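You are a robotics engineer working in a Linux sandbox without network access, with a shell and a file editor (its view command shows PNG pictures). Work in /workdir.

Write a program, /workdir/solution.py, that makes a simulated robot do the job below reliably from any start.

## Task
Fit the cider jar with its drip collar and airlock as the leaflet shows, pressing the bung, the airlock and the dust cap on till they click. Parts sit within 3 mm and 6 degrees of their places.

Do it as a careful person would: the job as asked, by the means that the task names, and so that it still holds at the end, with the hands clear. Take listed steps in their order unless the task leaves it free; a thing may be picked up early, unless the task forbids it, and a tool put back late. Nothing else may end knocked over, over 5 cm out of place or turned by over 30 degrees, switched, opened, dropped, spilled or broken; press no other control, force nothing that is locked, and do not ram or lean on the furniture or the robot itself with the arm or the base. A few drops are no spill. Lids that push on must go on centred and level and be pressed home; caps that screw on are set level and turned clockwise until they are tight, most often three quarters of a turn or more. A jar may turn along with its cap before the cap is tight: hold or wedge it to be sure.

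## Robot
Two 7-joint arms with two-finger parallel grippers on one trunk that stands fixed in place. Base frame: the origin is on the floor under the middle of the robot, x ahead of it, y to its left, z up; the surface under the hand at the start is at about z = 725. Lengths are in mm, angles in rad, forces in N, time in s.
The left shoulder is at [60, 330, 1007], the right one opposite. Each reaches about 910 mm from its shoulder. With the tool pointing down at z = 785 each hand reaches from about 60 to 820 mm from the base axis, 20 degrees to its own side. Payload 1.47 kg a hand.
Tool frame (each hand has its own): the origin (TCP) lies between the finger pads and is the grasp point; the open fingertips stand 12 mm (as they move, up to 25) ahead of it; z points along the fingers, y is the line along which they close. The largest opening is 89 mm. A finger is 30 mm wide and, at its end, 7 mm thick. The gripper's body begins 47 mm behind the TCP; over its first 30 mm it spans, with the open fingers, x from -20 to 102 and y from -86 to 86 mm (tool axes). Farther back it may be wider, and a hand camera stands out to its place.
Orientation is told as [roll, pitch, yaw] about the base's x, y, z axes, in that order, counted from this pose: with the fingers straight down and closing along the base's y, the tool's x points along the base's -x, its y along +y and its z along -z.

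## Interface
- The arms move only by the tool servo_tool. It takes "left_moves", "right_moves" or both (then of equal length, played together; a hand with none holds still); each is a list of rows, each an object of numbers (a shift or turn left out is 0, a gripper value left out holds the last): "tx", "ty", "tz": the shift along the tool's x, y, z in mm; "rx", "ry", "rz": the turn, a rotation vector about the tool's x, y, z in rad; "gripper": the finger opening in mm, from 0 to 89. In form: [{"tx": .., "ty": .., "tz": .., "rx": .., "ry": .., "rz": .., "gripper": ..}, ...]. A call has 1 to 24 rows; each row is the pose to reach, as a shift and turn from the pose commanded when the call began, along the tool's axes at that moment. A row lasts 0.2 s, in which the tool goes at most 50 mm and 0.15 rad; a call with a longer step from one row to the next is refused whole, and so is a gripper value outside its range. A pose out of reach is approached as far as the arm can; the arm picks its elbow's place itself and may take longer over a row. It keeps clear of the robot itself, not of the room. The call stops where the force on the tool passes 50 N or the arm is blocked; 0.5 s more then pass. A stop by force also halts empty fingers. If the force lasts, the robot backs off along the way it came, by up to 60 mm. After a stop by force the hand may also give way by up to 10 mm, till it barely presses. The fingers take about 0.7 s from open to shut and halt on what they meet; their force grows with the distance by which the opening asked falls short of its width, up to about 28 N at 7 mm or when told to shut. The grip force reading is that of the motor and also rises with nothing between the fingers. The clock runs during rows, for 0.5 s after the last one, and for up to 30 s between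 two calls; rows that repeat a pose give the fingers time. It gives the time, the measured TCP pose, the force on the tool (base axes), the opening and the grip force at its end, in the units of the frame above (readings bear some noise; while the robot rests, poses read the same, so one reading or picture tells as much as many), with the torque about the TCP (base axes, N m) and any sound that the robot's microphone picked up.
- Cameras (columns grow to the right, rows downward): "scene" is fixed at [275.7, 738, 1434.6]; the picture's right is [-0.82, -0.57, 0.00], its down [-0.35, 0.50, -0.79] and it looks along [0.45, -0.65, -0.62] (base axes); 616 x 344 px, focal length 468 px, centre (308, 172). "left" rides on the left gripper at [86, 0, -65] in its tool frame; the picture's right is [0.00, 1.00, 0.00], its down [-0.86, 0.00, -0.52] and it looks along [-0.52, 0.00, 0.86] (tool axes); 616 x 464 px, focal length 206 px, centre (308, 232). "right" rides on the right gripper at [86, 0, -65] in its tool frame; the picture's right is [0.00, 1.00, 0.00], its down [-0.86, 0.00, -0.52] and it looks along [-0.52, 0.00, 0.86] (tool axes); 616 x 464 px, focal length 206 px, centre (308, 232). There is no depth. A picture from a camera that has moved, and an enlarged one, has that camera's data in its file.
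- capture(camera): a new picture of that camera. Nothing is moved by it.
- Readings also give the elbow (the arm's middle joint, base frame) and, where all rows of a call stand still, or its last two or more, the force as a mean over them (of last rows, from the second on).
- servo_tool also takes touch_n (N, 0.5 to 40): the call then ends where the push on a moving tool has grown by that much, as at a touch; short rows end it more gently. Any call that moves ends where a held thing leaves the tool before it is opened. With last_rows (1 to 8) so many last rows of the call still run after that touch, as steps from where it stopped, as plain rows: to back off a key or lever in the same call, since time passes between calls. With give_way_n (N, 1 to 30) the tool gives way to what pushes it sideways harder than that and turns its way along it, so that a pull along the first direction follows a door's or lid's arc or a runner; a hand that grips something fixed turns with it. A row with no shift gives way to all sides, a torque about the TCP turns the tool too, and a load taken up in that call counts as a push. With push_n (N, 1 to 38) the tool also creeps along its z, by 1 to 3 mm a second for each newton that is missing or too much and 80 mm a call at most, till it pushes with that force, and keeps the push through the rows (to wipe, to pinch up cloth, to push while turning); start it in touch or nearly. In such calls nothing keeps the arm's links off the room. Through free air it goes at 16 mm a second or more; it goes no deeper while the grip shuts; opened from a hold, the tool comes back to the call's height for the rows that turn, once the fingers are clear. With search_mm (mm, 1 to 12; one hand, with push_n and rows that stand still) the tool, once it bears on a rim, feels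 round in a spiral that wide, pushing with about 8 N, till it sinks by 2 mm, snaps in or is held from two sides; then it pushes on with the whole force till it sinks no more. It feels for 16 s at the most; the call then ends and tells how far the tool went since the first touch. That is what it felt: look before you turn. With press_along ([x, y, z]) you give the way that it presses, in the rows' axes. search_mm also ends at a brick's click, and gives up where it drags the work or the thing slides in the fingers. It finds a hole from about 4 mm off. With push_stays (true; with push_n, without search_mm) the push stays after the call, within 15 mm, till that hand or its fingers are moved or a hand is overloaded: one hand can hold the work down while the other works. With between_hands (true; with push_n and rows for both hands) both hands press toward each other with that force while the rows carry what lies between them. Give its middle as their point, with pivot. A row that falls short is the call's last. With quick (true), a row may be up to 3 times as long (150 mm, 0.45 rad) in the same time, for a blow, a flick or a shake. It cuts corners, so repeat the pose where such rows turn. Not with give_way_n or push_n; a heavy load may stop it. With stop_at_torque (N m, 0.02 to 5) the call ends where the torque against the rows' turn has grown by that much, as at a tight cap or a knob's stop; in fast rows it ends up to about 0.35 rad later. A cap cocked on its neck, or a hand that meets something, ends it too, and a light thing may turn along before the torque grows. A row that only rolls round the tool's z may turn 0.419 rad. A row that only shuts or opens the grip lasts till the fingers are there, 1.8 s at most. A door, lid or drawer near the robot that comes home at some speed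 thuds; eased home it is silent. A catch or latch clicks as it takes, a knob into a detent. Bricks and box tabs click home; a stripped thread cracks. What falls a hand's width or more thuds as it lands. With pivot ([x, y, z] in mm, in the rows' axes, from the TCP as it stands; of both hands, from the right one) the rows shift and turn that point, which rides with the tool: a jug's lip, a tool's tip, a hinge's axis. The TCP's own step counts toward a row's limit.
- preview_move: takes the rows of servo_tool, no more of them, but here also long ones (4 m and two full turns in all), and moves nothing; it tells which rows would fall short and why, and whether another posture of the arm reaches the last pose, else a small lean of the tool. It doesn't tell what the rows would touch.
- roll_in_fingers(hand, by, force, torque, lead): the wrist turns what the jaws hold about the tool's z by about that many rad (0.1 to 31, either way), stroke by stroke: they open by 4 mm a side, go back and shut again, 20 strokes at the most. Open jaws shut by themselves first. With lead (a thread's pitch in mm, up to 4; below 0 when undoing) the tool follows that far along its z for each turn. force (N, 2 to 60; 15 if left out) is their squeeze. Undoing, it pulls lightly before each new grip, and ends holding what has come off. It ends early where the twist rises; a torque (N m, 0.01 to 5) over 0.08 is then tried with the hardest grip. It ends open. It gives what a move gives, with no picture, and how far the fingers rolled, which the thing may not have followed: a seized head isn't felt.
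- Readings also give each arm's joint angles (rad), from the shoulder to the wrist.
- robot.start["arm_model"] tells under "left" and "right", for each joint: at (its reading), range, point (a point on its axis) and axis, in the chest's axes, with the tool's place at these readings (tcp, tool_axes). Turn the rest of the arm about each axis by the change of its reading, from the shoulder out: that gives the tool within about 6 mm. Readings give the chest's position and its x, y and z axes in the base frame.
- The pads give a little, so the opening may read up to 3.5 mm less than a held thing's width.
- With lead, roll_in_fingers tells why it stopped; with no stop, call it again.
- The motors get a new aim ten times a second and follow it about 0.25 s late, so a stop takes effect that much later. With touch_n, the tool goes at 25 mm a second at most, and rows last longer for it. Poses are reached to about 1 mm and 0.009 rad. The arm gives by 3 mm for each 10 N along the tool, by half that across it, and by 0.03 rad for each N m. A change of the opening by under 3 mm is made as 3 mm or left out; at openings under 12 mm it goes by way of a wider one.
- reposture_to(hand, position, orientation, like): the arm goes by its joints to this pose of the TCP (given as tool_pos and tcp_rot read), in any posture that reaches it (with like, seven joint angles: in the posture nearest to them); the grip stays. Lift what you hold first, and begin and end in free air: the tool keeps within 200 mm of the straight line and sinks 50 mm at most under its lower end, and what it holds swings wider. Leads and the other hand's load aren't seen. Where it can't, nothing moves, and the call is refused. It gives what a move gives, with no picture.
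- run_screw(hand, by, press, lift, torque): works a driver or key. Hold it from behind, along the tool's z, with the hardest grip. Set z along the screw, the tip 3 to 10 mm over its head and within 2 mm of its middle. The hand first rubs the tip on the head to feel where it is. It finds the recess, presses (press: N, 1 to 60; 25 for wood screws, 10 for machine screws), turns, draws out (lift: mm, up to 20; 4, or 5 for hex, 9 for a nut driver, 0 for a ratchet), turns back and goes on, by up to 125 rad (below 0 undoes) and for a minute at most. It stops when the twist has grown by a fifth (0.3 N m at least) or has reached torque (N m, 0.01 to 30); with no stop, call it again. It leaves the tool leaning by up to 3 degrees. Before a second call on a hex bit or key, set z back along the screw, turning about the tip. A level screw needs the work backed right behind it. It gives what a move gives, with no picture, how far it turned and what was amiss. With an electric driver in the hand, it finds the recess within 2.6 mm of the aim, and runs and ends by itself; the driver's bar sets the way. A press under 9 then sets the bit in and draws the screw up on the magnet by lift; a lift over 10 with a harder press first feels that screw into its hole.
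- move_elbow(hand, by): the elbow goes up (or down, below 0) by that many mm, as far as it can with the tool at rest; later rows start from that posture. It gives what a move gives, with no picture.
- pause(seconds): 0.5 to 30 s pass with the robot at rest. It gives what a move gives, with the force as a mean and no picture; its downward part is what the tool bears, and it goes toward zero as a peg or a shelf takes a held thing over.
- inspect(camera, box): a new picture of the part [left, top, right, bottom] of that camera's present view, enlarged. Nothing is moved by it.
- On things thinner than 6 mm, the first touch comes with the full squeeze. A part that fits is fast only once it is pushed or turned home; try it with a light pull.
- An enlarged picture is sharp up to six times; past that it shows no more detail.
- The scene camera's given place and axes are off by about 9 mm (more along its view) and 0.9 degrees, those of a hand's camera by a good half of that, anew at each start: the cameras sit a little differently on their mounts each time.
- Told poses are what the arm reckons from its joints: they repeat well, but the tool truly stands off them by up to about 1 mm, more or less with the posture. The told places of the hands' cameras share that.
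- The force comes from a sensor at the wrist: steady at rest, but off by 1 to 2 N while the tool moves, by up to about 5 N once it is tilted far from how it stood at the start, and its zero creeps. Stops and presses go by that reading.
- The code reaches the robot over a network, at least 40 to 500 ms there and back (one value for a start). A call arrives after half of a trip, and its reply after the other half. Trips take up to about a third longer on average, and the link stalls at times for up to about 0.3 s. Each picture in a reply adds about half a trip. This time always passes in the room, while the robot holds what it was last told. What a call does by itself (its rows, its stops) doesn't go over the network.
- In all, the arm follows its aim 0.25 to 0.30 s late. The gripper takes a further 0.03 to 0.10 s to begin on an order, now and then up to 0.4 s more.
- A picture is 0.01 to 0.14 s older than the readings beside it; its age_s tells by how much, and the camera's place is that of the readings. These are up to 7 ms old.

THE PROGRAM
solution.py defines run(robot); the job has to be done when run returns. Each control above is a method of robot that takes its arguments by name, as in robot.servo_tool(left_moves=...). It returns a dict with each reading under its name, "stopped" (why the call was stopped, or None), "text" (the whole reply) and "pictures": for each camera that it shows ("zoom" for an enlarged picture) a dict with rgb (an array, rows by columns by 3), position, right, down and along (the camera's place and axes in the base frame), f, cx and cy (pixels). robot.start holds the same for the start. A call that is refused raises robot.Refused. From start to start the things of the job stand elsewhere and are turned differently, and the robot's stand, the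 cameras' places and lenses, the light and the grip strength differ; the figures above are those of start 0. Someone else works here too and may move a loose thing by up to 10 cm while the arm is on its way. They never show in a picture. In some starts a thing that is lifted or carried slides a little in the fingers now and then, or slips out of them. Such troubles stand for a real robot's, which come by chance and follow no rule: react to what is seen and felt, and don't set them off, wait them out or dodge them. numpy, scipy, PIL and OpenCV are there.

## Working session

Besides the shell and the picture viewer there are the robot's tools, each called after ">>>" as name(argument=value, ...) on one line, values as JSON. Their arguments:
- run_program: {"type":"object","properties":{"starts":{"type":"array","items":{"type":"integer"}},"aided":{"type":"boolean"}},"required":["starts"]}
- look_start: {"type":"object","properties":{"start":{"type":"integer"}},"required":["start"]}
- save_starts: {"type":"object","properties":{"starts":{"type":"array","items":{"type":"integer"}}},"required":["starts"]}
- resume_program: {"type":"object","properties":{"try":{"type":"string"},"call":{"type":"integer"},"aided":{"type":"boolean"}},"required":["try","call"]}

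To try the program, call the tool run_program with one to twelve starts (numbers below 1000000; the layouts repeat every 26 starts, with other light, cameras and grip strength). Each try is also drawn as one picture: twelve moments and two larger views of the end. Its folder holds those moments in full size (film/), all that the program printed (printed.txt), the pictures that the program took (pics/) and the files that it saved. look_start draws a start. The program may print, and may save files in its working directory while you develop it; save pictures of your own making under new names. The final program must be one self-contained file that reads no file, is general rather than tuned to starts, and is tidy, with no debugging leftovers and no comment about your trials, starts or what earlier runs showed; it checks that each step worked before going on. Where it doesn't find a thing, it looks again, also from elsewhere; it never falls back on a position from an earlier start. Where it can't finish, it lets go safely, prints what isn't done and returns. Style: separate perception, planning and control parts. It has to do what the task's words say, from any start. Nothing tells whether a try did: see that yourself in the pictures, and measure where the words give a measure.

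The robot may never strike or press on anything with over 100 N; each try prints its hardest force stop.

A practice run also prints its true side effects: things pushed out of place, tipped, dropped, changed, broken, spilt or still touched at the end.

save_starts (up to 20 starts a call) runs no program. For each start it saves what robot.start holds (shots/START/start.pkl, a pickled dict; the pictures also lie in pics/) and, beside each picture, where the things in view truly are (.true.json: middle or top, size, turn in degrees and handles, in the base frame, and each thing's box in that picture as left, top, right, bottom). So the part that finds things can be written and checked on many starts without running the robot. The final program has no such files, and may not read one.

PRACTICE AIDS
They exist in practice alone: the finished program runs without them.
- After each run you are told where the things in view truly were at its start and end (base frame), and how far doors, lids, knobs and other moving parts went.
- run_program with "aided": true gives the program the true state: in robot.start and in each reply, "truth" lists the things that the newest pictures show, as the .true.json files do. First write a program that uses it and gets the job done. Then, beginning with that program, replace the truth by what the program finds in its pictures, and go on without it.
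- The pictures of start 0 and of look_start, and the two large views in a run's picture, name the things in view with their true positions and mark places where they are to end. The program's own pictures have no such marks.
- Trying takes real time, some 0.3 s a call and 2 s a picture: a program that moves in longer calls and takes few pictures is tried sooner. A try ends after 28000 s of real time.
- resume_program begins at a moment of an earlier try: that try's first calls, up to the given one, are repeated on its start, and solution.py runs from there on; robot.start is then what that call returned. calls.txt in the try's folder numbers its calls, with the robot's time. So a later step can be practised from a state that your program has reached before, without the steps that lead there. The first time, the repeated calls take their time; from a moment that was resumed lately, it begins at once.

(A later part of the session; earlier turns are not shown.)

```bash
cd /workdir; cat dev/src/c_find.py dev/src/d_chain.py
```

```text
# ======================================================================================
# Perception: finding the things on the table
# ======================================================================================

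COLOURS = {     # ranges of hue (degrees), saturation and lightness, all counted from the table's
    JAR: ((40, 58), (0.55, 1.4), (-0.9, 0.7)),
    COLLAR: ((10, 46), (0.14, 0.80), (-2.0, -0.2)),
    BUNG: ((22, 42), (0.80, 2.0), (-0.9, 0.7)),
    AIRLOCK: ((-180, 180), (0.0, 0.32), (0.18, 1.1)),
    FLOAT: ((62, 90), (0.70, 2.5), (-0.8, 0.8)),
    CAP: ((-8, 21), (0.70, 2.0), (-1.0, 0.6)),
}
LEAST_SUPPORT = {JAR: 0.45, COLLAR: 0.6, BUNG: 0.6, AIRLOCK: 0.45, FLOAT: 0.64, CAP: 0.6}
CELL = 5.0
GRID = np.stack(np.meshgrid(np.arange(200, 1151, CELL), np.arange(-750, 901, CELL),
                            indexing="ij"), -1)
MIDDLE = GRID[50:110]       # the band of the table that is neither near nor far
TALLEST = 1005.0


def on_level(points, height):
    return np.concatenate([points, np.full_like(points[..., :1], height)], -1)


def in_grid(image, points):
    """The values of a map of the table under some points."""
    index = np.clip((points[..., :2] - GRID[0, 0]) / CELL + 0.5, 0, np.subtract(image.shape[:2], 1))
    return image[index[..., 0].astype(int), index[..., 1].astype(int)]


def disc(radius):
    size = 2 * int(radius / CELL + 0.5) + 1
    return cv2.getStructuringElement(cv2.MORPH_ELLIPSE, (size, size))


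def tints(view):
    """Red over green and green over blue, as logarithms, and the lightness."""
    logs = np.log(cv2.GaussianBlur(view.rgb.astype(np.float32), (0, 0), 0.7) + 4)
    return -np.diff(logs), logs.mean(-1)


def table_tint(view):
    """The table's colour, from a view of the space in front of the robot."""
    pixels = view.project(on_level(MIDDLE[:, 90:210].reshape(-1, 2), TABLE))
    samples = view.look_up(tints(view)[0], pixels[view.shows(pixels)])[::8]
    neighbours = np.linalg.norm(samples[:, None] - samples, axis=-1) < 0.06
    return np.median(samples[neighbours[neighbours.sum(1).argmax()]], axis=0)


def hue_and_saturation(tint):
    red, green = np.moveaxis(tint, -1, 0)
    return np.degrees(np.arctan2(green, red)), np.hypot(red, green)


def has_colour(shape, channels, slack=(0.0, 0.0, 0.0)):
    return np.all([(low - more <= values) & (values <= high + more)
                   for values, (low, high), more in zip(channels, COLOURS[shape], slack)], axis=0)


def colour_share(view, table, body, others):
    """The share of a body's visible surface that has its colour, if paled by glare."""
    corners = np.array(body.shape.profile, float)
    middles = (corners + np.roll(corners, 1, axis=0)) / 2
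    points = np.vstack([body.circle(r, z, 30)[0] for r, z in middles if r > 0])
    points = points[in_sight(view, points, [body, *others])]
    if not len(points):
        return 0.0
    tint = view.look_up(tints(view)[0], view.project(points)) - table
    slack = 4.0, 0.35 * COLOURS[body.shape][1][0]
    return has_colour(body.shape, hue_and_saturation(tint), slack).mean()


class Colours:
    """Sorts the pixels of a view from above by their colour."""

    def __init__(self, view, table):
        self.view = view
        self.scale = view.scale(view.onto_level(view.centre, TABLE))
        tint, light = tints(view)
        self.hue, self.saturation = hue_and_saturation(tint - table)
        plain = (self.saturation < 0.12).astype(np.float32)
        small = [cv2.GaussianBlur(cv2.resize(image, None, fx=1 / 8, fy=1 / 8,
                                             interpolation=cv2.INTER_AREA), (0, 0), 7 * self.scale)
                 for image in (plain * light, plain)]
        self.light = light - cv2.resize(small[0] / (small[1] + 1e-9), tuple(view.size))
        table = (self.saturation < 0.14) & (self.light < 0.18) & (self.light > -0.75)
        table = cv2.morphologyEx(table.astype(np.uint8), cv2.MORPH_OPEN, np.ones((5, 5)))
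        self.table = self._patches(table, 2500, np.inf)

    def _patches(self, mask, least, most):
        """A mask's connected patches within a range of areas, in square mm of the table."""
        _, labels, stats, _ = cv2.connectedComponentsWithStats(mask.astype(np.uint8))
        areas = stats[:, cv2.CC_STAT_AREA] / self.scale ** 2
        return ((areas > least) & (areas < most))[labels] & (labels > 0)

    def of(self, shape):
        """The pixels that have a thing's colour, in patches of about its size."""
        mask = has_colour(shape, (self.hue, self.saturation, self.light))
        if shape is AIRLOCK:        # greener than white paper
            mask &= (self.hue > 54) & (self.hue < 130) & (self.saturation > 0.05)
        if shape in (COLLAR, AIRLOCK):
            mask &= cv2.dilate(self.saturation, np.ones((7, 7))) < 0.85
        area = shape.radius * (math.pi * shape.radius + shape.height)
        return self._patches(mask, 0.04 * area, (8 if shape is JAR else 2.2) * area)

    def mapped(self, mask, points):
        """A mask's values where some points fall in the picture."""
        pixels = self.view.project(points)
        return self.view.look_up(mask, pixels) & self.view.shows(pixels, 2)


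class Survey:
    """What several views from above tell: where the table is bare, how high anything that
    covers it can be, and where the things of the job may be."""

    def __init__(self, sortings):
        self.sortings = sortings
        bare = np.any([colours.mapped(colours.table, on_level(GRID, TABLE))
                       for colours in sortings], axis=0)
        wide = cv2.morphologyEx(bare.astype(np.uint8), cv2.MORPH_OPEN, disc(45)).astype(bool)
        self.low, self.high = GRID[wide].min(0), GRID[wide].max(0)
        self.bare = bare & self._over_table(GRID)
        self.heights = np.where(self.bare, TABLE, TALLEST)
        for height in np.arange(TABLE + 10, TALLEST, 10):
            unknown = self.heights == TALLEST
            self.heights[unknown] = np.where(self._seen_through(GRID[unknown], height), height, TALLEST)
        self.places = {JAR: self._places_of(JAR, [])}

    def spot(self, shapes, stack):
        """Notes the likely places of some loose parts, leaving out what the jar covers."""
        self.places.update({shape: self._places_of(shape, stack) for shape in shapes})
        for shape in shapes:
            for place in self.places[shape][:1]:
                self._level_off(shape, place, stack)

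    def _level_off(self, shape, place, stack):
        """Gives the map a part's own height: views overstate it, and see through the airlock."""
        distance = np.linalg.norm(GRID - place[:2], axis=-1)
        height = TABLE + min(shape.height, 40.0) + 5
        self.heights[(distance < shape.radius + 12) & (self.heights > height)] = height
        if shape is AIRLOCK:
            self.heights[(distance < 70) & self.bare & (self._votes(shape, 18.0, stack) > 0)] = height

    def clear(self, body):
        """Takes a thing whose pose is known off the map."""
        near = body.distance(on_level(GRID, min(body.centre[2], TABLE + 40))) < 12
        _, labels = cv2.connectedComponents((self.heights > TABLE).astype(np.uint8))
        patch = np.isin(labels, labels[near & (labels > 0)])
        reach = math.hypot(body.shape.radius, body.shape.height / 2) + 18
        alone = not (patch & (np.linalg.norm(GRID - body.centre[:2], axis=-1) > reach)).any()
        self.heights[near | (patch & alone)] = TABLE

    def best_views(self, shape, point, stack):
        """The views by number, those with the nearest and clearest sight of a thing first."""
        ring = upright(shape, point).circle(32.0, 0.0, 16)[0]

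        def drawback(colours):
            view = colours.view
            clear = (colours.mapped(colours.table | colours.of(shape), ring)
                     & view.shows(view.project(ring), 20) & in_sight(view, ring, stack))
            return np.linalg.norm(point - view.eye) - 500 * clear.mean()

        return np.argsort([drawback(colours) for colours in self.sortings])

    def _over_table(self, points):
        return ((points[..., :2] >= self.low) & (points[..., :2] <= self.high)).all(-1)

    def _seen_through(self, places, height):
        points = on_level(places, height)
        return np.any([colours.mapped(colours.table, points) & self._over_table(
            colours.view.onto_level(colours.view.project(points), TABLE))
            for colours in self.sortings], axis=0)

    def _votes(self, shape, height, stack):
        """How many views show a thing's colour over each cell."""
        points, votes = on_level(GRID, TABLE + height), 0.0
        for colours in self.sortings:
            shown = colours.mapped(colours.of(shape), points)
            shown[shown] = ~hidden_by_bodies(points[shown], colours.view.eye, stack)
            votes = votes + shown
        return votes

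    def _places_of(self, shape, stack):
        """The likeliest places of a thing, the best first: of its colour, with table round it."""
        height, radius = (120.0, 50.0) if shape is JAR else (12.0, shape.radius)
        votes = self._votes(shape, height, stack)
        if shape is not AIRLOCK:
            votes *= np.where(self.heights >= TABLE + height, 1.0, 0.3)
        votes *= np.where(self.heights < TABLE + height + 130, 1.0, 0.3) * self._over_table(GRID)
        inner, rim = disc(radius), disc(radius + 40) - np.pad(disc(radius + 25), 3)
        scores = (cv2.filter2D(votes, -1, inner / inner.sum())
                  * (0.05 + cv2.filter2D(1.0 * self.bare, -1, rim / rim.sum())) ** 2)
        places = []
        while len(places) < 4 and scores.max() > 0.02:
            place = GRID[np.unravel_index(scores.argmax(), scores.shape)]
            places.append(np.append(place, TABLE + height))
            scores[np.linalg.norm(GRID - place, axis=-1) < shape.radius + shape.height / 2 + 15] = 0
        return places


def lying(shape, place, azimuth):
    """A part on its side, its middle over a place and its upper end toward an azimuth."""
    (r0, z0), (r1, z1) = max(zip(shape.outside, shape.outside[1:]), key=lambda w: w[1][1] - w[0][1])
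    slope = math.atan2(r1 - r0, z1 - z0)
    axis = math.cos(slope) * heading(azimuth) + math.sin(slope) * UP
    level = TABLE + r0 * math.cos(slope) + (shape.height / 2 - z0) * math.sin(slope)
    return Body(shape, np.append(place[:2], level) - shape.height / 2 * axis, axis)


def standing(shape, place, way=1):
    """A part on the table: right way up for `way` 1, upside down for -1."""
    return Body(shape, np.append(place[:2], TABLE + (way < 0) * shape.height), way * UP)


def settled(body, eye):
    """A body moved along the line of sight, in which a fit is least sure, till it is on the table."""
    lowest = min(body.at(z)[2] - r * math.sin(body.tilt) for r, z in body.shape.outside)
    sight = body.centre - eye
    return body.moved(pose(sight * (TABLE - lowest) / sight[2]))


def refit_resting(view, body, others, reach, twist=0.12, tries=4):
    """Fits a part that rests on the table, searching `reach` mm round where it was."""
    step = max(1.0, reach / 9)
    if abs(body.axis[2]) > 0.7:
        freedoms = [slide(axis, reach, step) for axis in np.eye(3)[:2]]
    else:
        along = heading(bearing(body.axis))
        freedoms = [slide(np.cross(UP, along), reach, step), swing(UP, twist, 0.06 * step),
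                    slide(along, reach * max(1.0, body.shape.height / 50), step)]
    (body,), fit = fit_bodies([view], [body], freedoms + [slide(UP, 2.0, 3.0)], others, tries)
    return body, fit


def best_of(fits):
    return max(fits, key=lambda pair: pair[1].evidence)


def recognise_part(view, shape, place, others):
    """The resting pose near a place that best explains a close view, and its fit."""
    guesses = [standing(shape, place, way) for way in ((1,) if shape is COLLAR else (1, -1))]
    for azimuth in np.arange(12) * math.pi / 6:
        guesses.append(lying(shape, place - 15 * (shape is AIRLOCK) * heading(azimuth), azimuth))
    fits = [refit_resting(view, guess, others, 15.0, 0.3, 2) for guess in guesses]
    fits.sort(key=lambda pair: -pair[1].evidence)
    body, fit = best_of(refit_resting(view, body, others, 3.0) for body, _ in fits[:4])
    return settled(body, view.eye), fit


def seems_flipped(view, body, fit, others):
    """Whether a part whose outline is alike both ways round fits better the other way."""
    return (body.shape in (FLOAT, CAP)
            and refit_resting(view, body.flipped, others, 3.0)[1].support > fit.support + 0.03)


def recognise_jar(view, place, load, others):
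    """The jar near a place and its fit; it bears some parts, and others that may hide it."""
    fits = []
    for x, y in itertools.product((-11, 0, 11), repeat=2):
        jar = standing(JAR, place + (x, y, 0))
        fits.append(fit_upright(view, [seated(shape, jar) for shape in (JAR, *load)],
                                [seated(shape, jar) for shape in others], 7.0, 2))
    (jar, *_), fit = best_of(fits)
    return standing(JAR, jar.foot), fit


def recognise_on_jar(view, home, others):
    """A part in its seat or caught above it, and its fit."""
    found = fit_freely(view, home, others, 4.0, 0.1)
    if found[1].support > 0.7:
        return found
    heights = np.linspace(0, SEATS[home.shape].depth, 4)[1:]
    caught = [fit_freely(view, upright(home.shape, home.at(height)), others, 12.0, 0.45)
              for height in heights]
    return best_of([found, *caught])


def fit_in_hand(view, held, reach=5.0, twist=0.16):
    """Fits a part between the fingers, which may have slid, turned or been squashed there."""
    tool = view.tool
    x, y, z = tool[:3, :3].T
    body = held.moved(tool)
    squash = min(1.0, (view.opening + 0.5) / (2 * held.shape.radius)) if held.shape is BUNG else 1.0
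    widened = copy.copy(view)
    widened.opening = view.opening / squash

    def edges_of(view, motion):
        moved = body.moved(motion)
        edges = visible_edges(widened, [moved])
        across = (edges.points - moved.centre) @ y
        return Edges(edges.points - (1 - squash) * across[:, None] * y, edges.tangents, edges.dark)

    step = max(1.0, reach / 8)
    freedoms = [slide(x, reach, step), slide(z, reach, step), slide(y, 0.9),
                swing(y, twist, 0.04 * step), swing(np.cross(y, body.axis), 0.03)]
    fit = EdgeFitter([view], edges_of, body.centre, freedoms).best()
    return body.moved(inverse(tool) @ fit.motion), fit


def fit_upright(view, bodies, others, reach, tries=4):
    """Fits things that stand on one another, searching `reach` mm to all sides."""
    freedoms = [slide(axis, reach) for axis in np.eye(3)[:2]] + [slide(UP, 2.0, 3.0)]
    return fit_bodies([view], bodies, freedoms, others, tries)


def fit_freely(view, body, others, reach, twist):
    """Fits a part that may be shifted and tilted any way."""
    a, b = np.linalg.svd(body.axis[None])[2][1:]
    freedoms = ([slide(axis, reach, max(1.0, reach / 4)) for axis in np.eye(3)]
                + [swing(axis, twist, max(0.06, twist / 3)) for axis in (a, b)])
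    (body,), fit = fit_bodies([view], [body], freedoms, others)
    return body, fit

# ======================================================================================
# Planning: arm kinematics
# ======================================================================================

LINKS = np.array([(0, 0, 0), (0, 0, 0), (0, 0, 0), (52.5, 0, 293), (-77.5, 0, 342.5), (0, 0, 0),
                  (-76, 0, 97)])
FLANGE = pose((0, 0, 150), np.diag([-1.0, -1.0, 1.0]))
ARM_SPHERES = (     # link, centre (y toward the arm's own side) and radius with a margin
    (2, (0, 0, 90), 62), (2, (10, 25, 190), 72), (3, (0, 0, 0), 77), (3, (0, 55, 0), 60),
    (3, (-77, 0, 90), 62), (4, (0, 0, -170), 60), (4, (0, 15, -115), 62), (4, (0, 55, -65), 48),
    (4, (0, 0, -55), 60), (4, (0, 55, 0), 52), (4, (0, 0, 0), 64), (5, (-38, 0, 0), 57),
    (5, (-76, 0, 0), 57), (5, (-76, 0, 40), 52), (5, (-76, 0, 80), 49))


def dot(a, b):
    return np.einsum("...i,...i", a, b)


class Chain:
    """One arm's joints. Postures are joint angles, counted the same way round for both arms."""

    def __init__(self, model, chest):
        self.shoulder = np.array(chest) + model["point"][0]
        self.low, self.high = np.array(model["range"]).T
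        self.signs = np.where(np.arange(7) % 2, 1.0, np.sign(model["axis"][0][2]))
        self.outward = math.copysign(1.0, self.shoulder[1])

    def frames(self, postures):
        """The frames of the seven links and of the tool."""
        postures = np.asarray(postures, float)
        frame, frames = pose(self.shoulder), []
        for joint, offset in enumerate(LINKS):
            a, b = (2, 0) if joint % 2 else (0, 1)
            link = np.broadcast_to(pose(offset), postures.shape[:-1] + (4, 4)).copy()
            link[..., a, a] = link[..., b, b] = np.cos(postures[..., joint])
            link[..., b, a] = np.sin(postures[..., joint])
            link[..., a, b] = -link[..., b, a]
            frame = frame @ link
            frames.append(frame)
        return np.stack(frames + [frame @ FLANGE], axis=-3)

    def tool(self, postures):
        return self.frames(postures)[..., 7, :, :]

    def spheres(self, postures):
        """Centres and radii of spheres that cover the arm."""
        links, centres, radii = (np.array(column) for column in zip(*ARM_SPHERES))
        frames = self.frames(postures)[..., links, :3, :]
        centres = centres * (1, self.outward, 1)
        return dot(frames[..., :3], centres[:, None]) + frames[..., 3], radii

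    def postures(self, tools, samples=72):
        """Postures that reach some tool poses, a pair for each angle of the last joint, or NaN."""
        flange = (np.asarray(tools) @ inverse(FLANGE))[..., None, :3, :]
        q7 = np.tile(np.linspace(self.low[6], self.high[6], samples), 2)
        cosine, sine = np.cos(q7)[:, None], np.sin(q7)[:, None]
        x6 = cosine * flange[..., 0] - sine * flange[..., 1]
        y6 = sine * flange[..., 0] + cosine * flange[..., 1]
        z6 = flange[..., 2]
        span = flange[..., 3] - LINKS[6, 0] * x6 - LINKS[6, 2] * z6 - self.shoulder
        along, length = unit(span), np.linalg.norm(span, axis=-1)
        upper, fore = np.linalg.norm(LINKS[3:5], axis=1)
        upper_lean, fore_lean = np.arctan2(LINKS[3:5, 0], LINKS[3:5, 2])
        with np.errstate(invalid="ignore", divide="ignore"):
            bend = np.arccos((length ** 2 - upper ** 2 - fore ** 2) / (2 * upper * fore))
            off = fore_lean - np.arctan2(upper * np.sin(bend), fore + upper * np.cos(bend))
            across = unit(along - dot(along, y6)[..., None] * y6)
            swing = np.repeat((1, -1), samples) * np.arccos(np.cos(off) / dot(along, across))
        z4 = np.cos(swing)[..., None] * across + np.sin(swing)[..., None] * np.cross(y6, across)
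        x4 = (along - np.cos(off)[..., None] * z4) / np.sin(off)[..., None]
        y4 = np.cross(z4, x4)
        q4 = bend + upper_lean - fore_lean
        x3 = np.cos(q4)[..., None] * x4 + np.sin(q4)[..., None] * z4
        z3 = np.cross(x3, y4)
        side = np.where(x3[..., 2] > 0, -1, 1)
        return np.stack([np.arctan2(side * z3[..., 1], side * z3[..., 0]),
                         side * np.arccos(np.clip(z3[..., 2], -1, 1)),
                         np.arctan2(side * y4[..., 2], -side * x3[..., 2]), q4,
                         np.arctan2(-dot(y6, x4), dot(y6, y4)),
                         np.arctan2(dot(z6, np.cross(y6, z4)), dot(z6, z4)),
                         np.broadcast_to(q7, q4.shape)], axis=-1)

    def strain(self, postures):
        """How awkward postures are: elbow out, wrist twisted, near a limit or at full stretch."""
        q1, q2, q3, q4, q5, q6, q7 = np.moveaxis(postures, -1, 0)
        room = np.minimum(postures - self.low, self.high - postures)
        cost = (1.5 * (np.sin(q2) * np.sin(q3)) ** 2 + 0.1 * q3 ** 2 + 0.12 * q5 ** 2
                + 0.03 * q7 ** 2 + 4 * np.maximum(1.2 - q4, 0) ** 2
                + 10 * (np.maximum(0.35 - room, 0) ** 2).sum(-1))
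        usable = (room > 0.08).all(-1) & (q4 > 0.62) & (q6 < 2.2) & (np.abs(q1) < 2.2)
        return np.where(usable, cost, np.inf)

    def easiest(self, tool):
        postures = self.postures(tool)
        return postures[self.strain(postures).argmin()]

    def follow(self, posture, target, steps=8):
        """The posture after a straight move of the tool with the least joint motion, or None."""
        posture = np.array(posture)
        for goal in between(self.tool(posture), target, [*np.arange(1, steps) / steps, 1, 1, 1]):
            frames = self.frames(posture)
            tool = frames[7]
            axes = frames[np.arange(7), :3, 2 - np.arange(7) % 2]
            jacobian = np.hstack([np.cross(axes, tool[:3, 3] - frames[:7, :3, 3]) / 1000, axes]).T
            error = np.concatenate([(goal[:3, 3] - tool[:3, 3]) / 1000,
                                    turn_vector(goal[:3, :3] @ tool[:3, :3].T)])
            posture += jacobian.T @ np.linalg.solve(jacobian @ jacobian.T + 1e-5 * np.eye(6), error)
        reached = gap(self.tool(posture), target)[0] < 0.5 and np.isfinite(self.strain(posture))
        return posture if reached else None
```

```bash
cd /workdir; cat dev/src/e_plan.py
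```

```text
# ======================================================================================
# Planning: grasps, stances and routes
# ======================================================================================

PITCHES = np.arange(-12, 12) * math.pi / 12
AZIMUTHS = np.arange(32) * math.pi / 16
PLAY = 14.0         # the fingers open this much wider than a part
WIDE = 70.0         # their opening for looking out between them
HOVER = 70.0        # a hand comes in from this far above
SHOVE = 90.0        # a part that is hemmed in is pushed this far
MARGINS = (18.0, 7.0)       # routes keep this clear of everything: where they can, and at least
PARK = (300, 340, 1110, 0.2)        # x, y to the arm's own side, z and the tool's tilt
LOOKOUTS = ((430, 340, 1080, 0.54), (780, 330, 1070, 0.6), (760, 80, 1070, 0.6),
            (430, 110, 1080, 0.54))


@lru_cache
def post(chain, spot):
    """An arm's posture for a spot high above the table."""
    x, y, z, tilt = spot
    return chain.easiest(pose((x, y * chain.outward, z), leaning(0, tilt)))


def parked_spheres(chain):
    """Centres and radii of spheres that cover a parked arm and its hand."""
    posture = post(chain, PARK)
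    arm, (centres, radii) = chain.spheres(posture), hand_spheres([FULL_OPENING])
    return (np.vstack([arm[0], apply(chain.tool(posture), [*centres[radii > 0], (0, 0, -10)])]),
            np.concatenate([arm[1], radii[radii > 0], [55]]))


def finger_points(opening):
    return np.array([(x, y, z) for low, high in finger_boxes(opening)
                     for x in (low[0], 0, high[0]) for y in (low[1], high[1])
                     for z in (low[2], high[2])])


def hand_spheres(openings, held=None):
    """Centres and radii of spheres that cover the hand and its load, in the tool frame."""
    knuckle = max(openings) / 4 + 45
    bulk = np.array([(0, 0, -112, 44), (0, 0, -70, 27), (-35, 0, -103, 22), (55, 0, -102, 24),
                     *((x, side * y, z, r) for side in (1, -1) for x, y, z, r in
                       ((0, 27, -70, 26), (0, knuckle, -68, 19), (86, 14, -73, 24)))])
    points = [finger_points(opening) for opening in openings]
    if held is not None:
        points += [held.circle(r, z, 10)[0] for r, z in held.shape.outside]
    points = np.vstack(points)
    return np.vstack([bulk[:, :3], points]), np.append(bulk[:, 3], np.zeros(len(points)))


def way_out(tool):
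    """The most upward direction in which open fingers slide clear of a part."""
    return unit(UP - tool[..., 2:3, 1] * tool[..., :3, 1])


class Obstacles:
    """The surveyed heights, the table's sides, known bodies and the other arm."""

    def __init__(self, survey, bodies, spheres):
        self.bodies, self.spheres = bodies, spheres
        self.sides = survey.low[1] - 30, survey.high[1] + 30
        heights = np.where(GRID[..., 0] < survey.low[0] + 80, TABLE, survey.heights)
        self.levels = np.arange(TABLE + 10, TALLEST + 1, 10, dtype=np.float32)
        self.planes = np.dstack([
            np.minimum(cv2.distanceTransform((heights <= level - 10).astype(np.uint8), cv2.DIST_L2, 5), 40)
            for level in self.levels]) * CELL

    def distance(self, points):
        """The distance from some points to the nearest obstacle other than the table."""
        above = np.maximum(points[..., 2:].astype(np.float32) - self.levels, 0)
        distance = np.sqrt((in_grid(self.planes, points) ** 2 + above ** 2).min(-1)) - 5
        distance = np.minimum(distance, np.minimum(points[..., 1] - self.sides[0],
                                                   self.sides[1] - points[..., 1]))
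        for body in self.bodies:
            distance = np.minimum(distance, body.distance(points))
        for centre, radius in zip(*self.spheres):
            distance = np.minimum(distance, np.linalg.norm(points - centre, axis=-1) - radius - 10)
        return distance

    def free_places(self, near, count):
        """Roomy places on the table for setting a part down, the handiest first."""
        places = MIDDLE[::3, ::3].reshape(-1, 2)
        room = self.distance(on_level(places, TABLE + 5))
        costs = (np.maximum(130 - room, 0) ** 2 / 12 + np.linalg.norm(places - near[:2], axis=1) / 3
                 + np.linalg.norm(places - (540, 0), axis=1))
        chosen = []
        for _ in range(count):
            chosen.append(places[costs.argmin()])
            costs[np.linalg.norm(places - chosen[-1], axis=1) < 120] = np.inf
        return chosen


@lru_cache
def contact_map(shape, pitch):
    """Places for a part's middle between the fingers, and how well the pads hold it at each."""
    tip = fingertip(2 * shape.radius)
    centres = np.stack(np.meshgrid(np.arange(-39, 40.0), 0.0, np.arange(-30, 35.0) + tip), -1)
    centres = centres.reshape(-1, 3)
    heights = np.arange(0.5, shape.height)
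    wall = heights[shape.distance(np.full_like(heights, shape.radius), heights) < 1.6]
    x, _, z = (centres[:, None] + (wall[:, None] - shape.height / 2) * held_axis(pitch)).T
    inside = np.min([15 - abs(x), tip - z, z - tip + 36], axis=0)
    quality = np.clip(inside, 0, 7).sum(0)
    off_middle = np.linalg.norm(centres - (0, 0, tip - 12), axis=1)
    return centres, np.minimum(quality, 130) - 0.02 * off_middle ** 2, quality


def held_axis(pitch):
    return np.array([math.sin(pitch), 0.0, -math.cos(pitch)])


def best_hold(shape, pitch, floors):
    """The best pose for a part in the tool frame, and its quality, that keeps the fingers above
    some floors, each a normal in the tool frame and a depth under the part's middle."""
    centres, merit, quality = contact_map(shape, pitch)
    corners = np.vstack([finger_points(2 * shape.radius + play) for play in (0, PLAY)])
    for normal, depth in floors:
        merit = np.where(centres @ normal - depth <= (corners @ normal).min(), merit, -np.inf)
    best, axis = merit.argmax(), held_axis(pitch)
    return (Body(shape, centres[best] - shape.height / 2 * axis, axis),
            quality[best] * np.isfinite(merit[best]))


def aligned(axes, held, body):
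    """The tool pose, turned least from some axes, that puts a held part in the place of a body."""
    axis = axes @ held.axis
    axes = turn(unit(np.cross(axis, body.axis)) * angle_between(axis, body.axis)) @ axes
    return pose(body.foot - axes @ held.foot, axes)


def holding(held, body, azimuth):
    """The tool pose that puts a held part in the place of a body, from one of the sides round it."""
    side = np.cross(body.axis, UP) if abs(body.axis[2]) < 0.99 else np.cross(body.axis, (1, 0, 0))
    frame = np.column_stack([np.cross(unit(side), body.axis), unit(side), body.axis])
    return aligned(frame @ leaning(azimuth, math.atan2(held.axis[0], -held.axis[2])), held, body)


def hold_depth(held):
    """How deep the fingers take a part into its host, or over it."""
    if held.shape is FLOAT:
        free = ((finger_points(2 * FLOAT.radius) - held.foot) @ held.axis).min()
        return float(np.clip(free - 3, 12, 30))
    return SEATS[held.shape].depth - 3 * (held.shape is CAP)


def pressing_holds(shape):
    """An opening, and a part's poses in the tool frame, for pressing on it from above.

    The cap is pressed in its middle with one corner of a fingertip, so that no lever acts on the
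    bung; the other parts are pressed on their rims with both fingertips."""
    if shape is CAP:
        contacts = [((-14.6, side * 6.6, fingertip(0) - 0.4), unit((0.94, -0.2 * side, -0.26)))
                    for side in (1, -1)]
        return 0.0, [with_top_at(shape, point, axis) for point, axis in contacts]
    opening = 28.0 if shape is AIRLOCK else 14.0
    return opening, [with_top_at(shape, (-15.0 * (pitch > 0), 0, fingertip(opening)), held_axis(pitch))
                     for pitch in (0.0, 0.5, 0.9)]


def sighting_holds(shape):
    """A part's poses in the tool frame for a slanting look at it from above."""
    return [with_top_at(shape, (25, 0, 54), held_axis(pitch)) for pitch in (0.0, 0.9, 1.3)]


CUP_HOLD = Body(AIRLOCK, np.array([-51.0, 0.0, 12.0]), held_axis(math.pi / 2))  # under the cap


def in_stages(chain, postures):
    """The way through some postures, cut into moves that the arm will follow closely: short
    ones, at whose end the wrist is not much lower than it was, or than the tool."""
    stages = []
    for start, end in zip(postures, postures[1:]):
        for count in math.ceil(np.abs(end - start).max() / 0.8) + np.arange(8):
            way = np.linspace(start, end, count + 1)
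            wrist, tool = chain.frames(way)[:, (4, 7), 2, 3].T
            if (wrist[1:] > np.minimum(wrist[:-1], tool[1:]) - 40).all():
                break
        stages.extend(way[1:])
    return stages


@dataclass(frozen=True, eq=False)
class Stance:
    """A tool pose, the posture to take it in, and the part that the hand holds there."""
    cost: float
    tool: np.ndarray
    posture: np.ndarray
    held: Body

    @property
    def body(self):
        return self.held.moved(self.tool)


class Planner:
    """Plans for one arm among obstacles."""

    def __init__(self, chain, obstacles):
        self.chain, self.obstacles = chain, obstacles

    def _clearances(self, centres, radii):
        return self.obstacles.distance(centres) - radii, centres[..., 2] - radii - TABLE

    def stances(self, tools, helds, openings, extra=0.0):
        """The usable ones of some tool poses, the best first."""
        if not len(tools):
            return []
        tools = np.array(tools)
        centres, radii = hand_spheres(openings)
        centres = centres @ tools[:, :3, :3].transpose(0, 2, 1) + tools[:, None, :3, 3]
        costs = np.zeros(len(tools)) + extra
        for back in (0, 25, 50, HOVER):
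            room, height = self._clearances(centres + back * way_out(tools)[:, None], radii)
            tight = np.maximum(18 - np.where(radii > 0, np.minimum(room, height), room + 6), 0)
            costs += (tight ** 2 * np.where(radii > 0, 1 / 300, 1 / 6000)).sum(1)
            costs[(room.min(1) < 0.5) | (height.min(1) < 1)] = np.inf
        usable = np.flatnonzero(np.isfinite(costs))
        postures = self.chain.postures(tools[usable])
        strains = self.chain.strain(postures)
        order = np.argsort(strains, axis=1)[:, :24:2]
        postures = np.nan_to_num(np.take_along_axis(postures, order[..., None], 1))
        room = np.minimum(*self._clearances(*self.chain.spheres(postures))).min(-1)
        strains = (np.take_along_axis(strains, order, 1) + np.maximum(25 - room, 0) ** 2 / 500
                   + np.where(room < 0, np.inf, 0))
        found = [Stance(costs[i] + strain.min(), tools[i], posture[strain.argmin()], helds[i])
                 for i, strain, posture in zip(usable, strains, postures) if strain.min() < np.inf]
        return sorted(found, key=lambda stance: stance.cost)

    def placings(self, held, bodies, openings=None):
        """Stances that put a held part in the place of one of some bodies."""
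        tools = [holding(held, body, azimuth) for body in bodies
                 for azimuth in (AZIMUTHS if abs(body.axis[2]) > 0.7 else (0, math.pi))]
        tools = [tool for tool in tools if tool[2, 2] < 0.35]
        width = 2 * held.shape.radius
        return self.stances(tools, [held] * len(tools), openings or (width, width + PLAY))

    def grasps(self, body, pitch, floor):
        """Stances that take a body at a pitch, with the fingers above a floor of its next place."""
        shape, tools, helds, costs = body.shape, [], [], []
        for azimuth in AZIMUTHS:
            up = holding(Body(shape, np.zeros(3), held_axis(pitch)), body, azimuth)[2, :3]
            if up[2] > 0.1 or up[0] < -0.65:
                continue
            held, quality = best_hold(shape, pitch, [floor, (up, body.centre[2] - TABLE - 2)])
            if quality > 14:
                tools.append(holding(held, body, azimuth))
                helds.append(held)
                costs.append(15 / quality + 2 * up[1] ** 2 + 2 * min(up[0], 0) ** 2)
        width = 2 * shape.radius
        return self.stances(tools, helds, (width, width + PLAY), np.array(costs))

    def _room_along(self, start, goal, spheres):
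        """The least clearance at each of some postures between two."""
        postures = np.linspace(start, goal, 2 + int(np.abs(goal - start).max() / 0.03))
        tools = self.chain.tool(postures)
        centres = spheres[0] @ tools[:, :3, :3].transpose(0, 2, 1) + tools[:, None, :3, 3]
        hand = np.minimum(*self._clearances(centres, spheres[1])).min(1)
        return np.minimum(hand, np.minimum(*self._clearances(*self.chain.spheres(postures))).min(1) + 15)

    def route(self, start, goal, opening, held=None):
        """Postures that lead clear of everything from one posture to another, or None."""
        spheres = hand_spheres([opening], held)
        for margin, stops in itertools.product(MARGINS, ([], [post(self.chain, LOOKOUTS[0])])):
            way = self._way(start, stops, goal, spheres, margin)
            if way:
                return in_stages(self.chain, way)
        return None

    def _way(self, start, stops, goal, spheres, margin):
        """The lowest way up, across and down that keeps a margin, or as much as its ends have."""
        margins = [min(margin, self._room_along(end, end, spheres).min() - 4) for end in (start, goal)]

        def lifts(posture, least):
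            found = [(0, posture)]
            for height in (40, 80, 130, 190, 260, 330):
                higher = self.chain.follow(found[-1][1], raised(self.chain.tool(posture), height), 3)
                if higher is None or self._room_along(posture, higher, spheres).min() < least:
                    break
                found.append((height, higher))
            return found

        pairs = itertools.product(*map(lifts, (start, goal), margins))
        for (_, first), (_, last) in sorted(pairs, key=lambda pair: pair[0][0] + pair[1][0]):
            way = [first, *stops, last]
            room = np.concatenate([self._room_along(a, b, spheres) for a, b in zip(way, way[1:])])
            growth = 3 * np.arange(len(room))
            needed = np.minimum(margins[0] + growth, margins[1] + growth[::-1])
            if (room >= np.minimum(needed, margin)).all():
                return [start, *way, goal]
        return None

    def route_to(self, start, stance, tool, opening, held=None):
        """A route to a tool pose near a stance, from which a straight move leads to the stance."""
        goal = self.chain.follow(stance.posture, tool)
        return None if goal is None else self.route(start, goal, opening, held)


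def fitting_options(planner, body, jar):
    """Ways for one arm to take a part straight to its seat: (cost, grasp stance)."""
    shape, seat, options = body.shape, SEATS[body.shape], []
    for pitch in PITCHES[(PITCHES > -0.3) & (PITCHES < 1.85)]:
        grasps = planner.grasps(body, pitch, (held_axis(pitch), shape.height / 2 - seat.free))
        ends = grasps and planner.placings(grasps[0].held, [release_pose(grasps[0].held, jar)])
        options += [(grasp.cost + end.cost + 0.6 * (pitch - seat.pitch) ** 2, grasp)
                    for grasp in grasps[:4] for end in ends[:1]]
    return options


def release_pose(held, jar):
    """Where a held part is when the fingers let it go."""
    body = seated(held.shape, jar)
    return upright(held.shape, body.at(SEATS[held.shape].depth - hold_depth(held)))


def staging_kinds(shape):
    """The ways of setting a part down, the best first; a tipped one falls the last bit."""
    return ("lying", "tipped") if shape is AIRLOCK else ("upright", "lying", "tipped")


def resting_poses(shape, places, kind):
    if kind == "upright":
        return [standing(shape, place) for place in places]
    lift = pose(12 * UP * (kind == "tipped"))
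    return [lying(shape, place, azimuth).moved(lift) for place in places for azimuth in AZIMUTHS[::2]]


def staging_options(planner, body, kind):
    """Ways for one arm to set a part down elsewhere: (cost, grasp stance)."""
    shape, options = body.shape, []
    goals = resting_poses(shape, planner.obstacles.free_places(body.centre, 3), kind)
    for pitch, side in itertools.product(PITCHES, (0,) if kind == "upright" else (0, math.pi)):
        up = holding(Body(shape, np.zeros(3), held_axis(pitch)), goals[0], side)[2, :3]
        if up[2] > -0.3 or up[0] < -0.65:
            continue
        grasps = planner.grasps(body, pitch, (up, goals[0].centre[2] - TABLE - 2))
        ends = grasps and planner.placings(grasps[0].held, goals)
        options += [(grasp.cost + end.cost, grasp) for grasp in grasps[:4] for end in ends[:1]]
    return options


def shoving_options(planner, body):
    """Ways for shut fingers to push a part on the table into the open, lengthwise if it lies:
    (cost, stance, shift)."""
    shape, options = body.shape, []
    stands = abs(body.axis[2]) > 0.7
    back = 22 + (shape.radius if stands else shape.height / 2)
    for azimuth in AZIMUTHS[::2] if stands else bearing(body.axis) + np.array([0, math.pi]):
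        way = heading(azimuth)
        room = planner.obstacles.distance(body.centre + np.linspace(0, SHOVE + back - 22, 10)[:, None] * way)
        if room.min() < min(room[0], shape.radius) - 3:
            continue
        tools = []
        for side, tilt, x in itertools.product((-1.87, -1.57, -1.27, 1.27, 1.57, 1.87),
                                               np.arange(-0.5, 1.0, 0.12), (-9, 0, 9)):
            axes = leaning(azimuth + side, tilt)
            tool = pose(body.centre - back * way - axes @ (x, 0, fingertip(0) - 6), axes)
            tools.append(raised(tool, TABLE + 3 - apply(tool, finger_points(0))[:, 2].min()))
        for stance in planner.stances(tools, [None] * len(tools), (0.0,))[:12]:
            passed = [shifted(stance.tool, share * SHOVE * way) for share in (0.25, 0.5, 0.75, 1)]
            ends = planner.stances(passed, [None] * len(passed), (0.0,))
            if len(ends) == len(passed) and planner.chain.follow(stance.posture, passed[-1]) is not None:
                options.append((stance.cost + ends[-1].cost - min(room[-1], 80) / 20, stance, SHOVE * way))
    return options
```

```bash
cd /workdir; cat dev/src/f_hand.py dev/src/g_bench.py
```

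```text
# ======================================================================================
# Control: one arm with its gripper and camera
# ======================================================================================

class Setback(Exception):
    """A step did not go as planned."""


class Refusal(Setback):
    """The robot did not begin a move."""


class Hand:
    """Carries out moves and takes pictures; raises Setback where a move is cut short."""

    def __init__(self, robot, side, sounds):
        self.robot, self.side = robot, side
        self.sounds = sounds            # every snap and pop that either hand has heard
        self.chain = Chain(robot.start["arm_model"][side], robot.start["chest position"])
        self.reply = robot.start
        self.mount = CAMERA
        self.bias = pose()              # the tool as pictures place it, against the readings
        self.free_force = np.zeros(3)
        self.held = None                # the part between the fingers, in the tool frame
        self.earlier = 0                # so many of the sounds came before the present push

    def reading(self, name):
        return np.array(self.reply[f"{self.side}_{name}"], float)

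    @property
    def pose(self):
        axes = Rotation.from_euler("xyz", self.reading("tcp_rot")).as_matrix() @ FINGERS_DOWN
        return pose(self.reading("tool_pos"), axes) @ self.bias

    @property
    def posture(self):
        return self.reading("joint angles") * self.chain.signs

    @property
    def opening(self):
        return float(self.reading("gripper_width"))

    def _call(self, control, **arguments):
        """Runs a control of the robot; tells whether it ended at a touch that was asked for."""
        try:
            self.reply = control(**arguments)
        except self.robot.Refused as refusal:
            raise Refusal(f"a move was refused: {refusal}") from refusal
        self.sounds += re.findall("snap|pop", self.reply.get("heard") or "")
        if self.held and self.opening < 2 * self.held.shape.radius - 6:
            self.held = None
            raise Setback("it left the fingers")
        reason = self.reply["stopped"]
        if not reason or ("left the tool" in reason and not self.held):     # it was only pressed on
            return False
        if "as much as was asked" not in reason:
            raise Setback(reason)
        return True

    def _servo(self, rows, **options):
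        return self._call(self.robot.servo_tool, **{f"{self.side}_moves": rows}, **options)

    @staticmethod
    def _row(shift, spin=(0.0, 0.0, 0.0)):
        return dict(zip(("tx", "ty", "tz", "rx", "ry", "rz"), map(float, (*shift, *spin))))

    def travel(self, postures):
        self.bias = pose()
        for posture in postures:
            try:
                self._reposture(posture)
            except Refusal:
                for stage in np.linspace(self.posture, posture, 4)[1:]:
                    self._reposture(stage)

    def _reposture(self, posture):
        tool = self.chain.tool(posture)
        self._call(self.robot.reposture_to, hand=self.side, position=tool[:3, 3].tolist(),
                   orientation=roll_pitch_yaw(tool[:3, :3] @ FINGERS_DOWN),
                   like=(posture * self.chain.signs).tolist())

    def move(self, target, stride=15.0, touch=None):
        """Goes straight to a pose, `stride` mm to a row; tells whether a touch ended the move."""
        distance, angle = gap(self.pose, target)
        count = max(1, math.ceil(distance / stride), math.ceil(angle / 0.06))
        if count > 22:
            middle, = between(self.pose, target, [0.5])
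            return self.move(middle, stride, touch) or self.move(target, stride, touch)
        change = inverse(self.pose) @ target
        shares = [*np.arange(1, count) / count, 1, 1, 1]
        rows = [self._row(share * change[:3, 3], share * turn_vector(change[:3, :3]))
                for share in shares]
        return self._servo(rows, **({"touch_n": touch} if touch else {}))

    def withdraw(self, distance=HOVER):
        self.move(shifted(self.pose, distance * way_out(self.pose)))

    def nudge(self, shift=(0, 0, 0), spin=(0, 0, 0)):
        """Shifts and turns the pose last asked for, in base axes; gives the push on the tool."""
        self._servo([self._row(*np.array([shift, spin]) @ self.pose[:3, :3])] * 3)
        return self.reading("mean force") - self.free_force

    def tare(self):
        """Takes the present force as that of free air, and starts to listen anew."""
        self.free_force = self.free_force + self.nudge()
        self.earlier = len(self.sounds)

    def push(self, goal, limit, click=np.inf):
        """Pushes down in steps till a click, the height of a pose or a force, most gently where
        the click is due; gives the shift and the turn that take the load off again.

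        A sideways force or a tilt would lever the bung out. So the steps give way sideways, lean
        toward the shoulder, from which the yielding joints let the tool drift, and keep the axes
        of that pose."""
        inward = unit((self.chain.shoulder - self.pose[:3, 3]) * (1, 1, 0))
        asked, turned, force = self.pose[:3, 3], np.zeros(3), np.zeros(3)
        for _ in range(70):
            if self.heard("snap", "pop") or self.pose[2, 3] < goal[2, 3] or force[2] > limit:
                break
            depth = 0.6 if click < force[2] < click + 6 else 1.5
            step = 0.22 * force * (1, 1, 0) + depth * (0.15 * inward - UP)
            spin = np.clip(0.6 * turn_vector(goal[:3, :3] @ self.pose[:3, :3].T), -0.005, 0.005)
            asked, turned, force = asked + step, turned + spin, self.nudge(step, spin)
        return self.pose[:3, 3] - asked, -turned

    def sink(self, goal):
        """Goes down to the height of a pose by feel, guided by light contacts, or till a click."""
        for _ in range(4):
            if not self.move(at_height(self.pose, goal[2, 3]), 2.0, touch=3):
                break
            touched = self.pose[2, 3]
            if touched < goal[2, 3] + 4 or self.heard("snap"):
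                break
            self.nudge(*self.push(at_height(goal, touched - 3), 6.0))
            if self.pose[2, 3] > touched - 2:
                break

    def heard(self, *sounds):
        return any(sound in self.sounds[self.earlier:] for sound in sounds)

    def grip(self, opening):
        self._servo([{"gripper": float(np.clip(opening, 0, FULL_OPENING))}])

    def grasp(self, held):
        width = 2 * held.shape.radius
        self.grip(width - 9)
        if not width - 6 < self.opening < width + 2.5:
            self.grip(width + PLAY)
            raise Setback("the fingers did not close on it")
        self.held = held

    def release(self):
        shape, self.held = self.held.shape, None
        if shape is FLOAT:      # it falls the last bit, and more truly from fingers that barely part
            self.grip(2 * shape.radius + 3)
        self.grip(2 * shape.radius + PLAY)

    def view(self):
        return self._seen(self.robot.capture(camera=self.side)["pictures"][self.side])

    def close_view(self, point, size):
        """An enlarged view of about `size` mm round a point."""
        return self._seen(self._enlarged(point, size))

    def outlook(self, tool):
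        """A view that tells what lies in sight from a tool pose, without a true picture."""
        picture = taken_from(self.robot.start["pictures"][self.side], tool)
        return View(picture, self.mount, self.opening)

    def _seen(self, picture):
        view = View(picture, self.mount, self.opening + 0.1)
        self.bias = self.bias @ inverse(self.pose) @ view.tool
        return view

    def _enlarged(self, point, size):
        whole = self.outlook(self.pose)
        height = whole.size[1]
        half = whole.size / height * np.clip(size * whole.scale(point) / 2, height / 14, height / 2 - 1)
        centre = np.clip(whole.project(point), half, whole.size - half)
        box = [int(edge) for edge in (*(centre - half), *(centre + half))]
        return self.robot.inspect(camera=self.side, box=box)["pictures"]["zoom"]

    def calibrate(self):
        """Finds where the camera truly sits; tells whether the pictures bore that out."""
        pictures, openings = [], []
        for opening in (25, 70):
            self.grip(opening)
            pictures.append(self._enlarged(apply(self.pose, (0, 0, 5)), max(65, opening + 15)))
            openings.append(self.opening + 0.1)
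        self.mount, fit = calibrate_mount(pictures, openings)
        return fit.support > 0.55


# ======================================================================================
# Control: both arms at the bench, and what they know of it
# ======================================================================================

class Bench:
    """Sends one arm at a time over the table, the other one parked, and finds things with it."""

    def __init__(self, robot):
        self.sounds = []
        self.hands = [Hand(robot, side, self.sounds) for side in ("left", "right")]
        self.lookouts = list(itertools.product(self.hands, LOOKOUTS))
        self.tints = {}
        self.survey = None
        self.jar = None
        self.fitted = []

    @property
    def stack(self):
        """The jar and the parts that are home on it."""
        return [seated(shape, self.jar) for shape in (JAR, *self.fitted)] if self.jar else []

    @property
    def carrier(self):
        return next((hand for hand in self.hands if hand.held), None)

    @property
    def clicks(self):
        """How many fits have snapped in and not popped out again."""
        return self.sounds.count("snap") - self.sounds.count("pop")

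    def other(self, hand):
        return self.hands[hand is self.hands[0]]

    def planner(self, hand, *bodies):
        spheres = parked_spheres(self.other(hand).chain)
        return Planner(hand.chain, Obstacles(self.survey, [*self.stack, *bodies], spheres))

    def go_to_spot(self, hand, spot):
        goal = post(hand.chain, spot)
        if np.abs(hand.posture - goal).max() < 0.1:
            return
        if spot is not PARK:
            self.go_to_spot(self.other(hand), PARK)
        route = self.survey and self.planner(hand).route(hand.posture, goal, hand.opening, hand.held)
        if not route and hand.pose[2, 3] < TALLEST + 35:
            hand.move(at_height(hand.pose, TALLEST + 45), touch=8)
        hand.travel(route or in_stages(hand.chain, [hand.posture, goal]))

    def go_near(self, hand, stance, tool, opening, *bodies):
        """Travels to a tool pose near a stance; tells whether there was a way."""
        route = self.planner(hand, *bodies).route_to(hand.posture, stance, tool, opening, hand.held)
        if route is None:
            return False
        self.go_to_spot(self.other(hand), PARK)
        if not hand.held:
            hand.grip(opening)
        hand.travel(route)
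        return True

    def reach_for(self, body, holds, opening, height):
        """Takes the handiest arm to a height above where it has a body on the jar at one of some
        poses in its tool frame, the first if it can; gives the hand and the stance."""
        clear = upright(body.shape, body.foot + 6 * UP)
        options = [(stance.cost + 0.4 * rank, stance, hand)
                   for hand in self.hands for rank, hold in enumerate(holds)
                   for stance in self.planner(hand, body).placings(hold, [clear], (opening,))[:6]]
        for _, stance, hand in sorted(options, key=lambda option: option[0]):
            if self.go_near(hand, stance, raised(stance.tool, height), WIDE, body):
                return hand, stance
        raise Setback("no arm gets at the top of the jar")

    def park(self):
        for hand in self.hands:
            self.go_to_spot(hand, PARK)

    def calibrate(self):
        self.park()
        for hand in self.hands:
            for spot in LOOKOUTS:
                self.go_to_spot(hand, spot)
                if hand.calibrate():
                    break

    def look_round(self):
        """Surveys the table from all lookouts and finds the jar."""
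        sortings = []
        for hand, spot in self.lookouts:
            self.go_to_spot(hand, spot)
            if not hand.held and hand.opening < 65:
                hand.grip(WIDE)
            view = hand.view()
            if hand not in self.tints:
                self.tints[hand] = table_tint(view)
            sortings.append(Colours(view, self.tints[hand]))
        self.survey, self.jar = Survey(sortings), None
        firm = self.fitted[:1]
        unsure = PARTS[len(firm):len(self.fitted) + 1]
        self.jar = self._search(JAR, lambda view, place: recognise_jar(view, place, firm, unsure))
        if self.jar is None:
            raise Setback("the jar was not found")
        self.survey.spot(PARTS[len(self.fitted) + bool(self.carrier):], self.stack)

    def find_on_table(self, shape):
        """A part on the table, or None."""
        return self._search(shape, lambda view, place: recognise_part(view, shape, place, self.stack))

    def find_on_jar(self, shape, hand=None):
        """A part on the jar, or None: as a hand sees it from where it is, else from right above."""
        home = seated(shape, self.jar)
        if hand is None:
            highest = upright(shape, home.at(SEATS[shape].depth))
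            hand, _ = self.reach_for(highest, sighting_holds(shape), WIDE, 0)
        view = hand.close_view(home.top, 110)
        body, fit = recognise_on_jar(view, home, self.stack)
        return body if self._confirmed(hand, view, body, fit) else None

    def _search(self, shape, recognise):
        """Looks closely at a thing's likely places, from one lookout after another. Labels and
        drawings can pass for a part, so a middling fit counts only if there is no better one."""
        height = JAR.height + 8 * len(self.fitted) if shape is JAR else 15.0
        for rank in range(3):
            found = []
            for place in self.survey.places.get(shape, ()):
                point = np.append(place[:2], TABLE + height)
                hand, spot = self.lookouts[self.survey.best_views(shape, point, self.stack)[rank]]
                self.go_to_spot(hand, spot)
                view = hand.close_view(point, 130)
                body, fit = recognise(view, place)
                if self._confirmed(hand, view, body, fit):
                    found.append((body, fit))
                    if fit.support > LEAST_SUPPORT[shape] + 0.1:
                        break
            if found:
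                body, _ = best_of(found)
                self.survey.clear(body)
                return body
        return None

    def _confirmed(self, hand, view, body, fit):
        """Whether both its edges and its colour bear a fitted body out."""
        return (fit.sure and fit.support > LEAST_SUPPORT[body.shape]
                and colour_share(view, self.tints[hand], body, self.stack) > 0.35)
```

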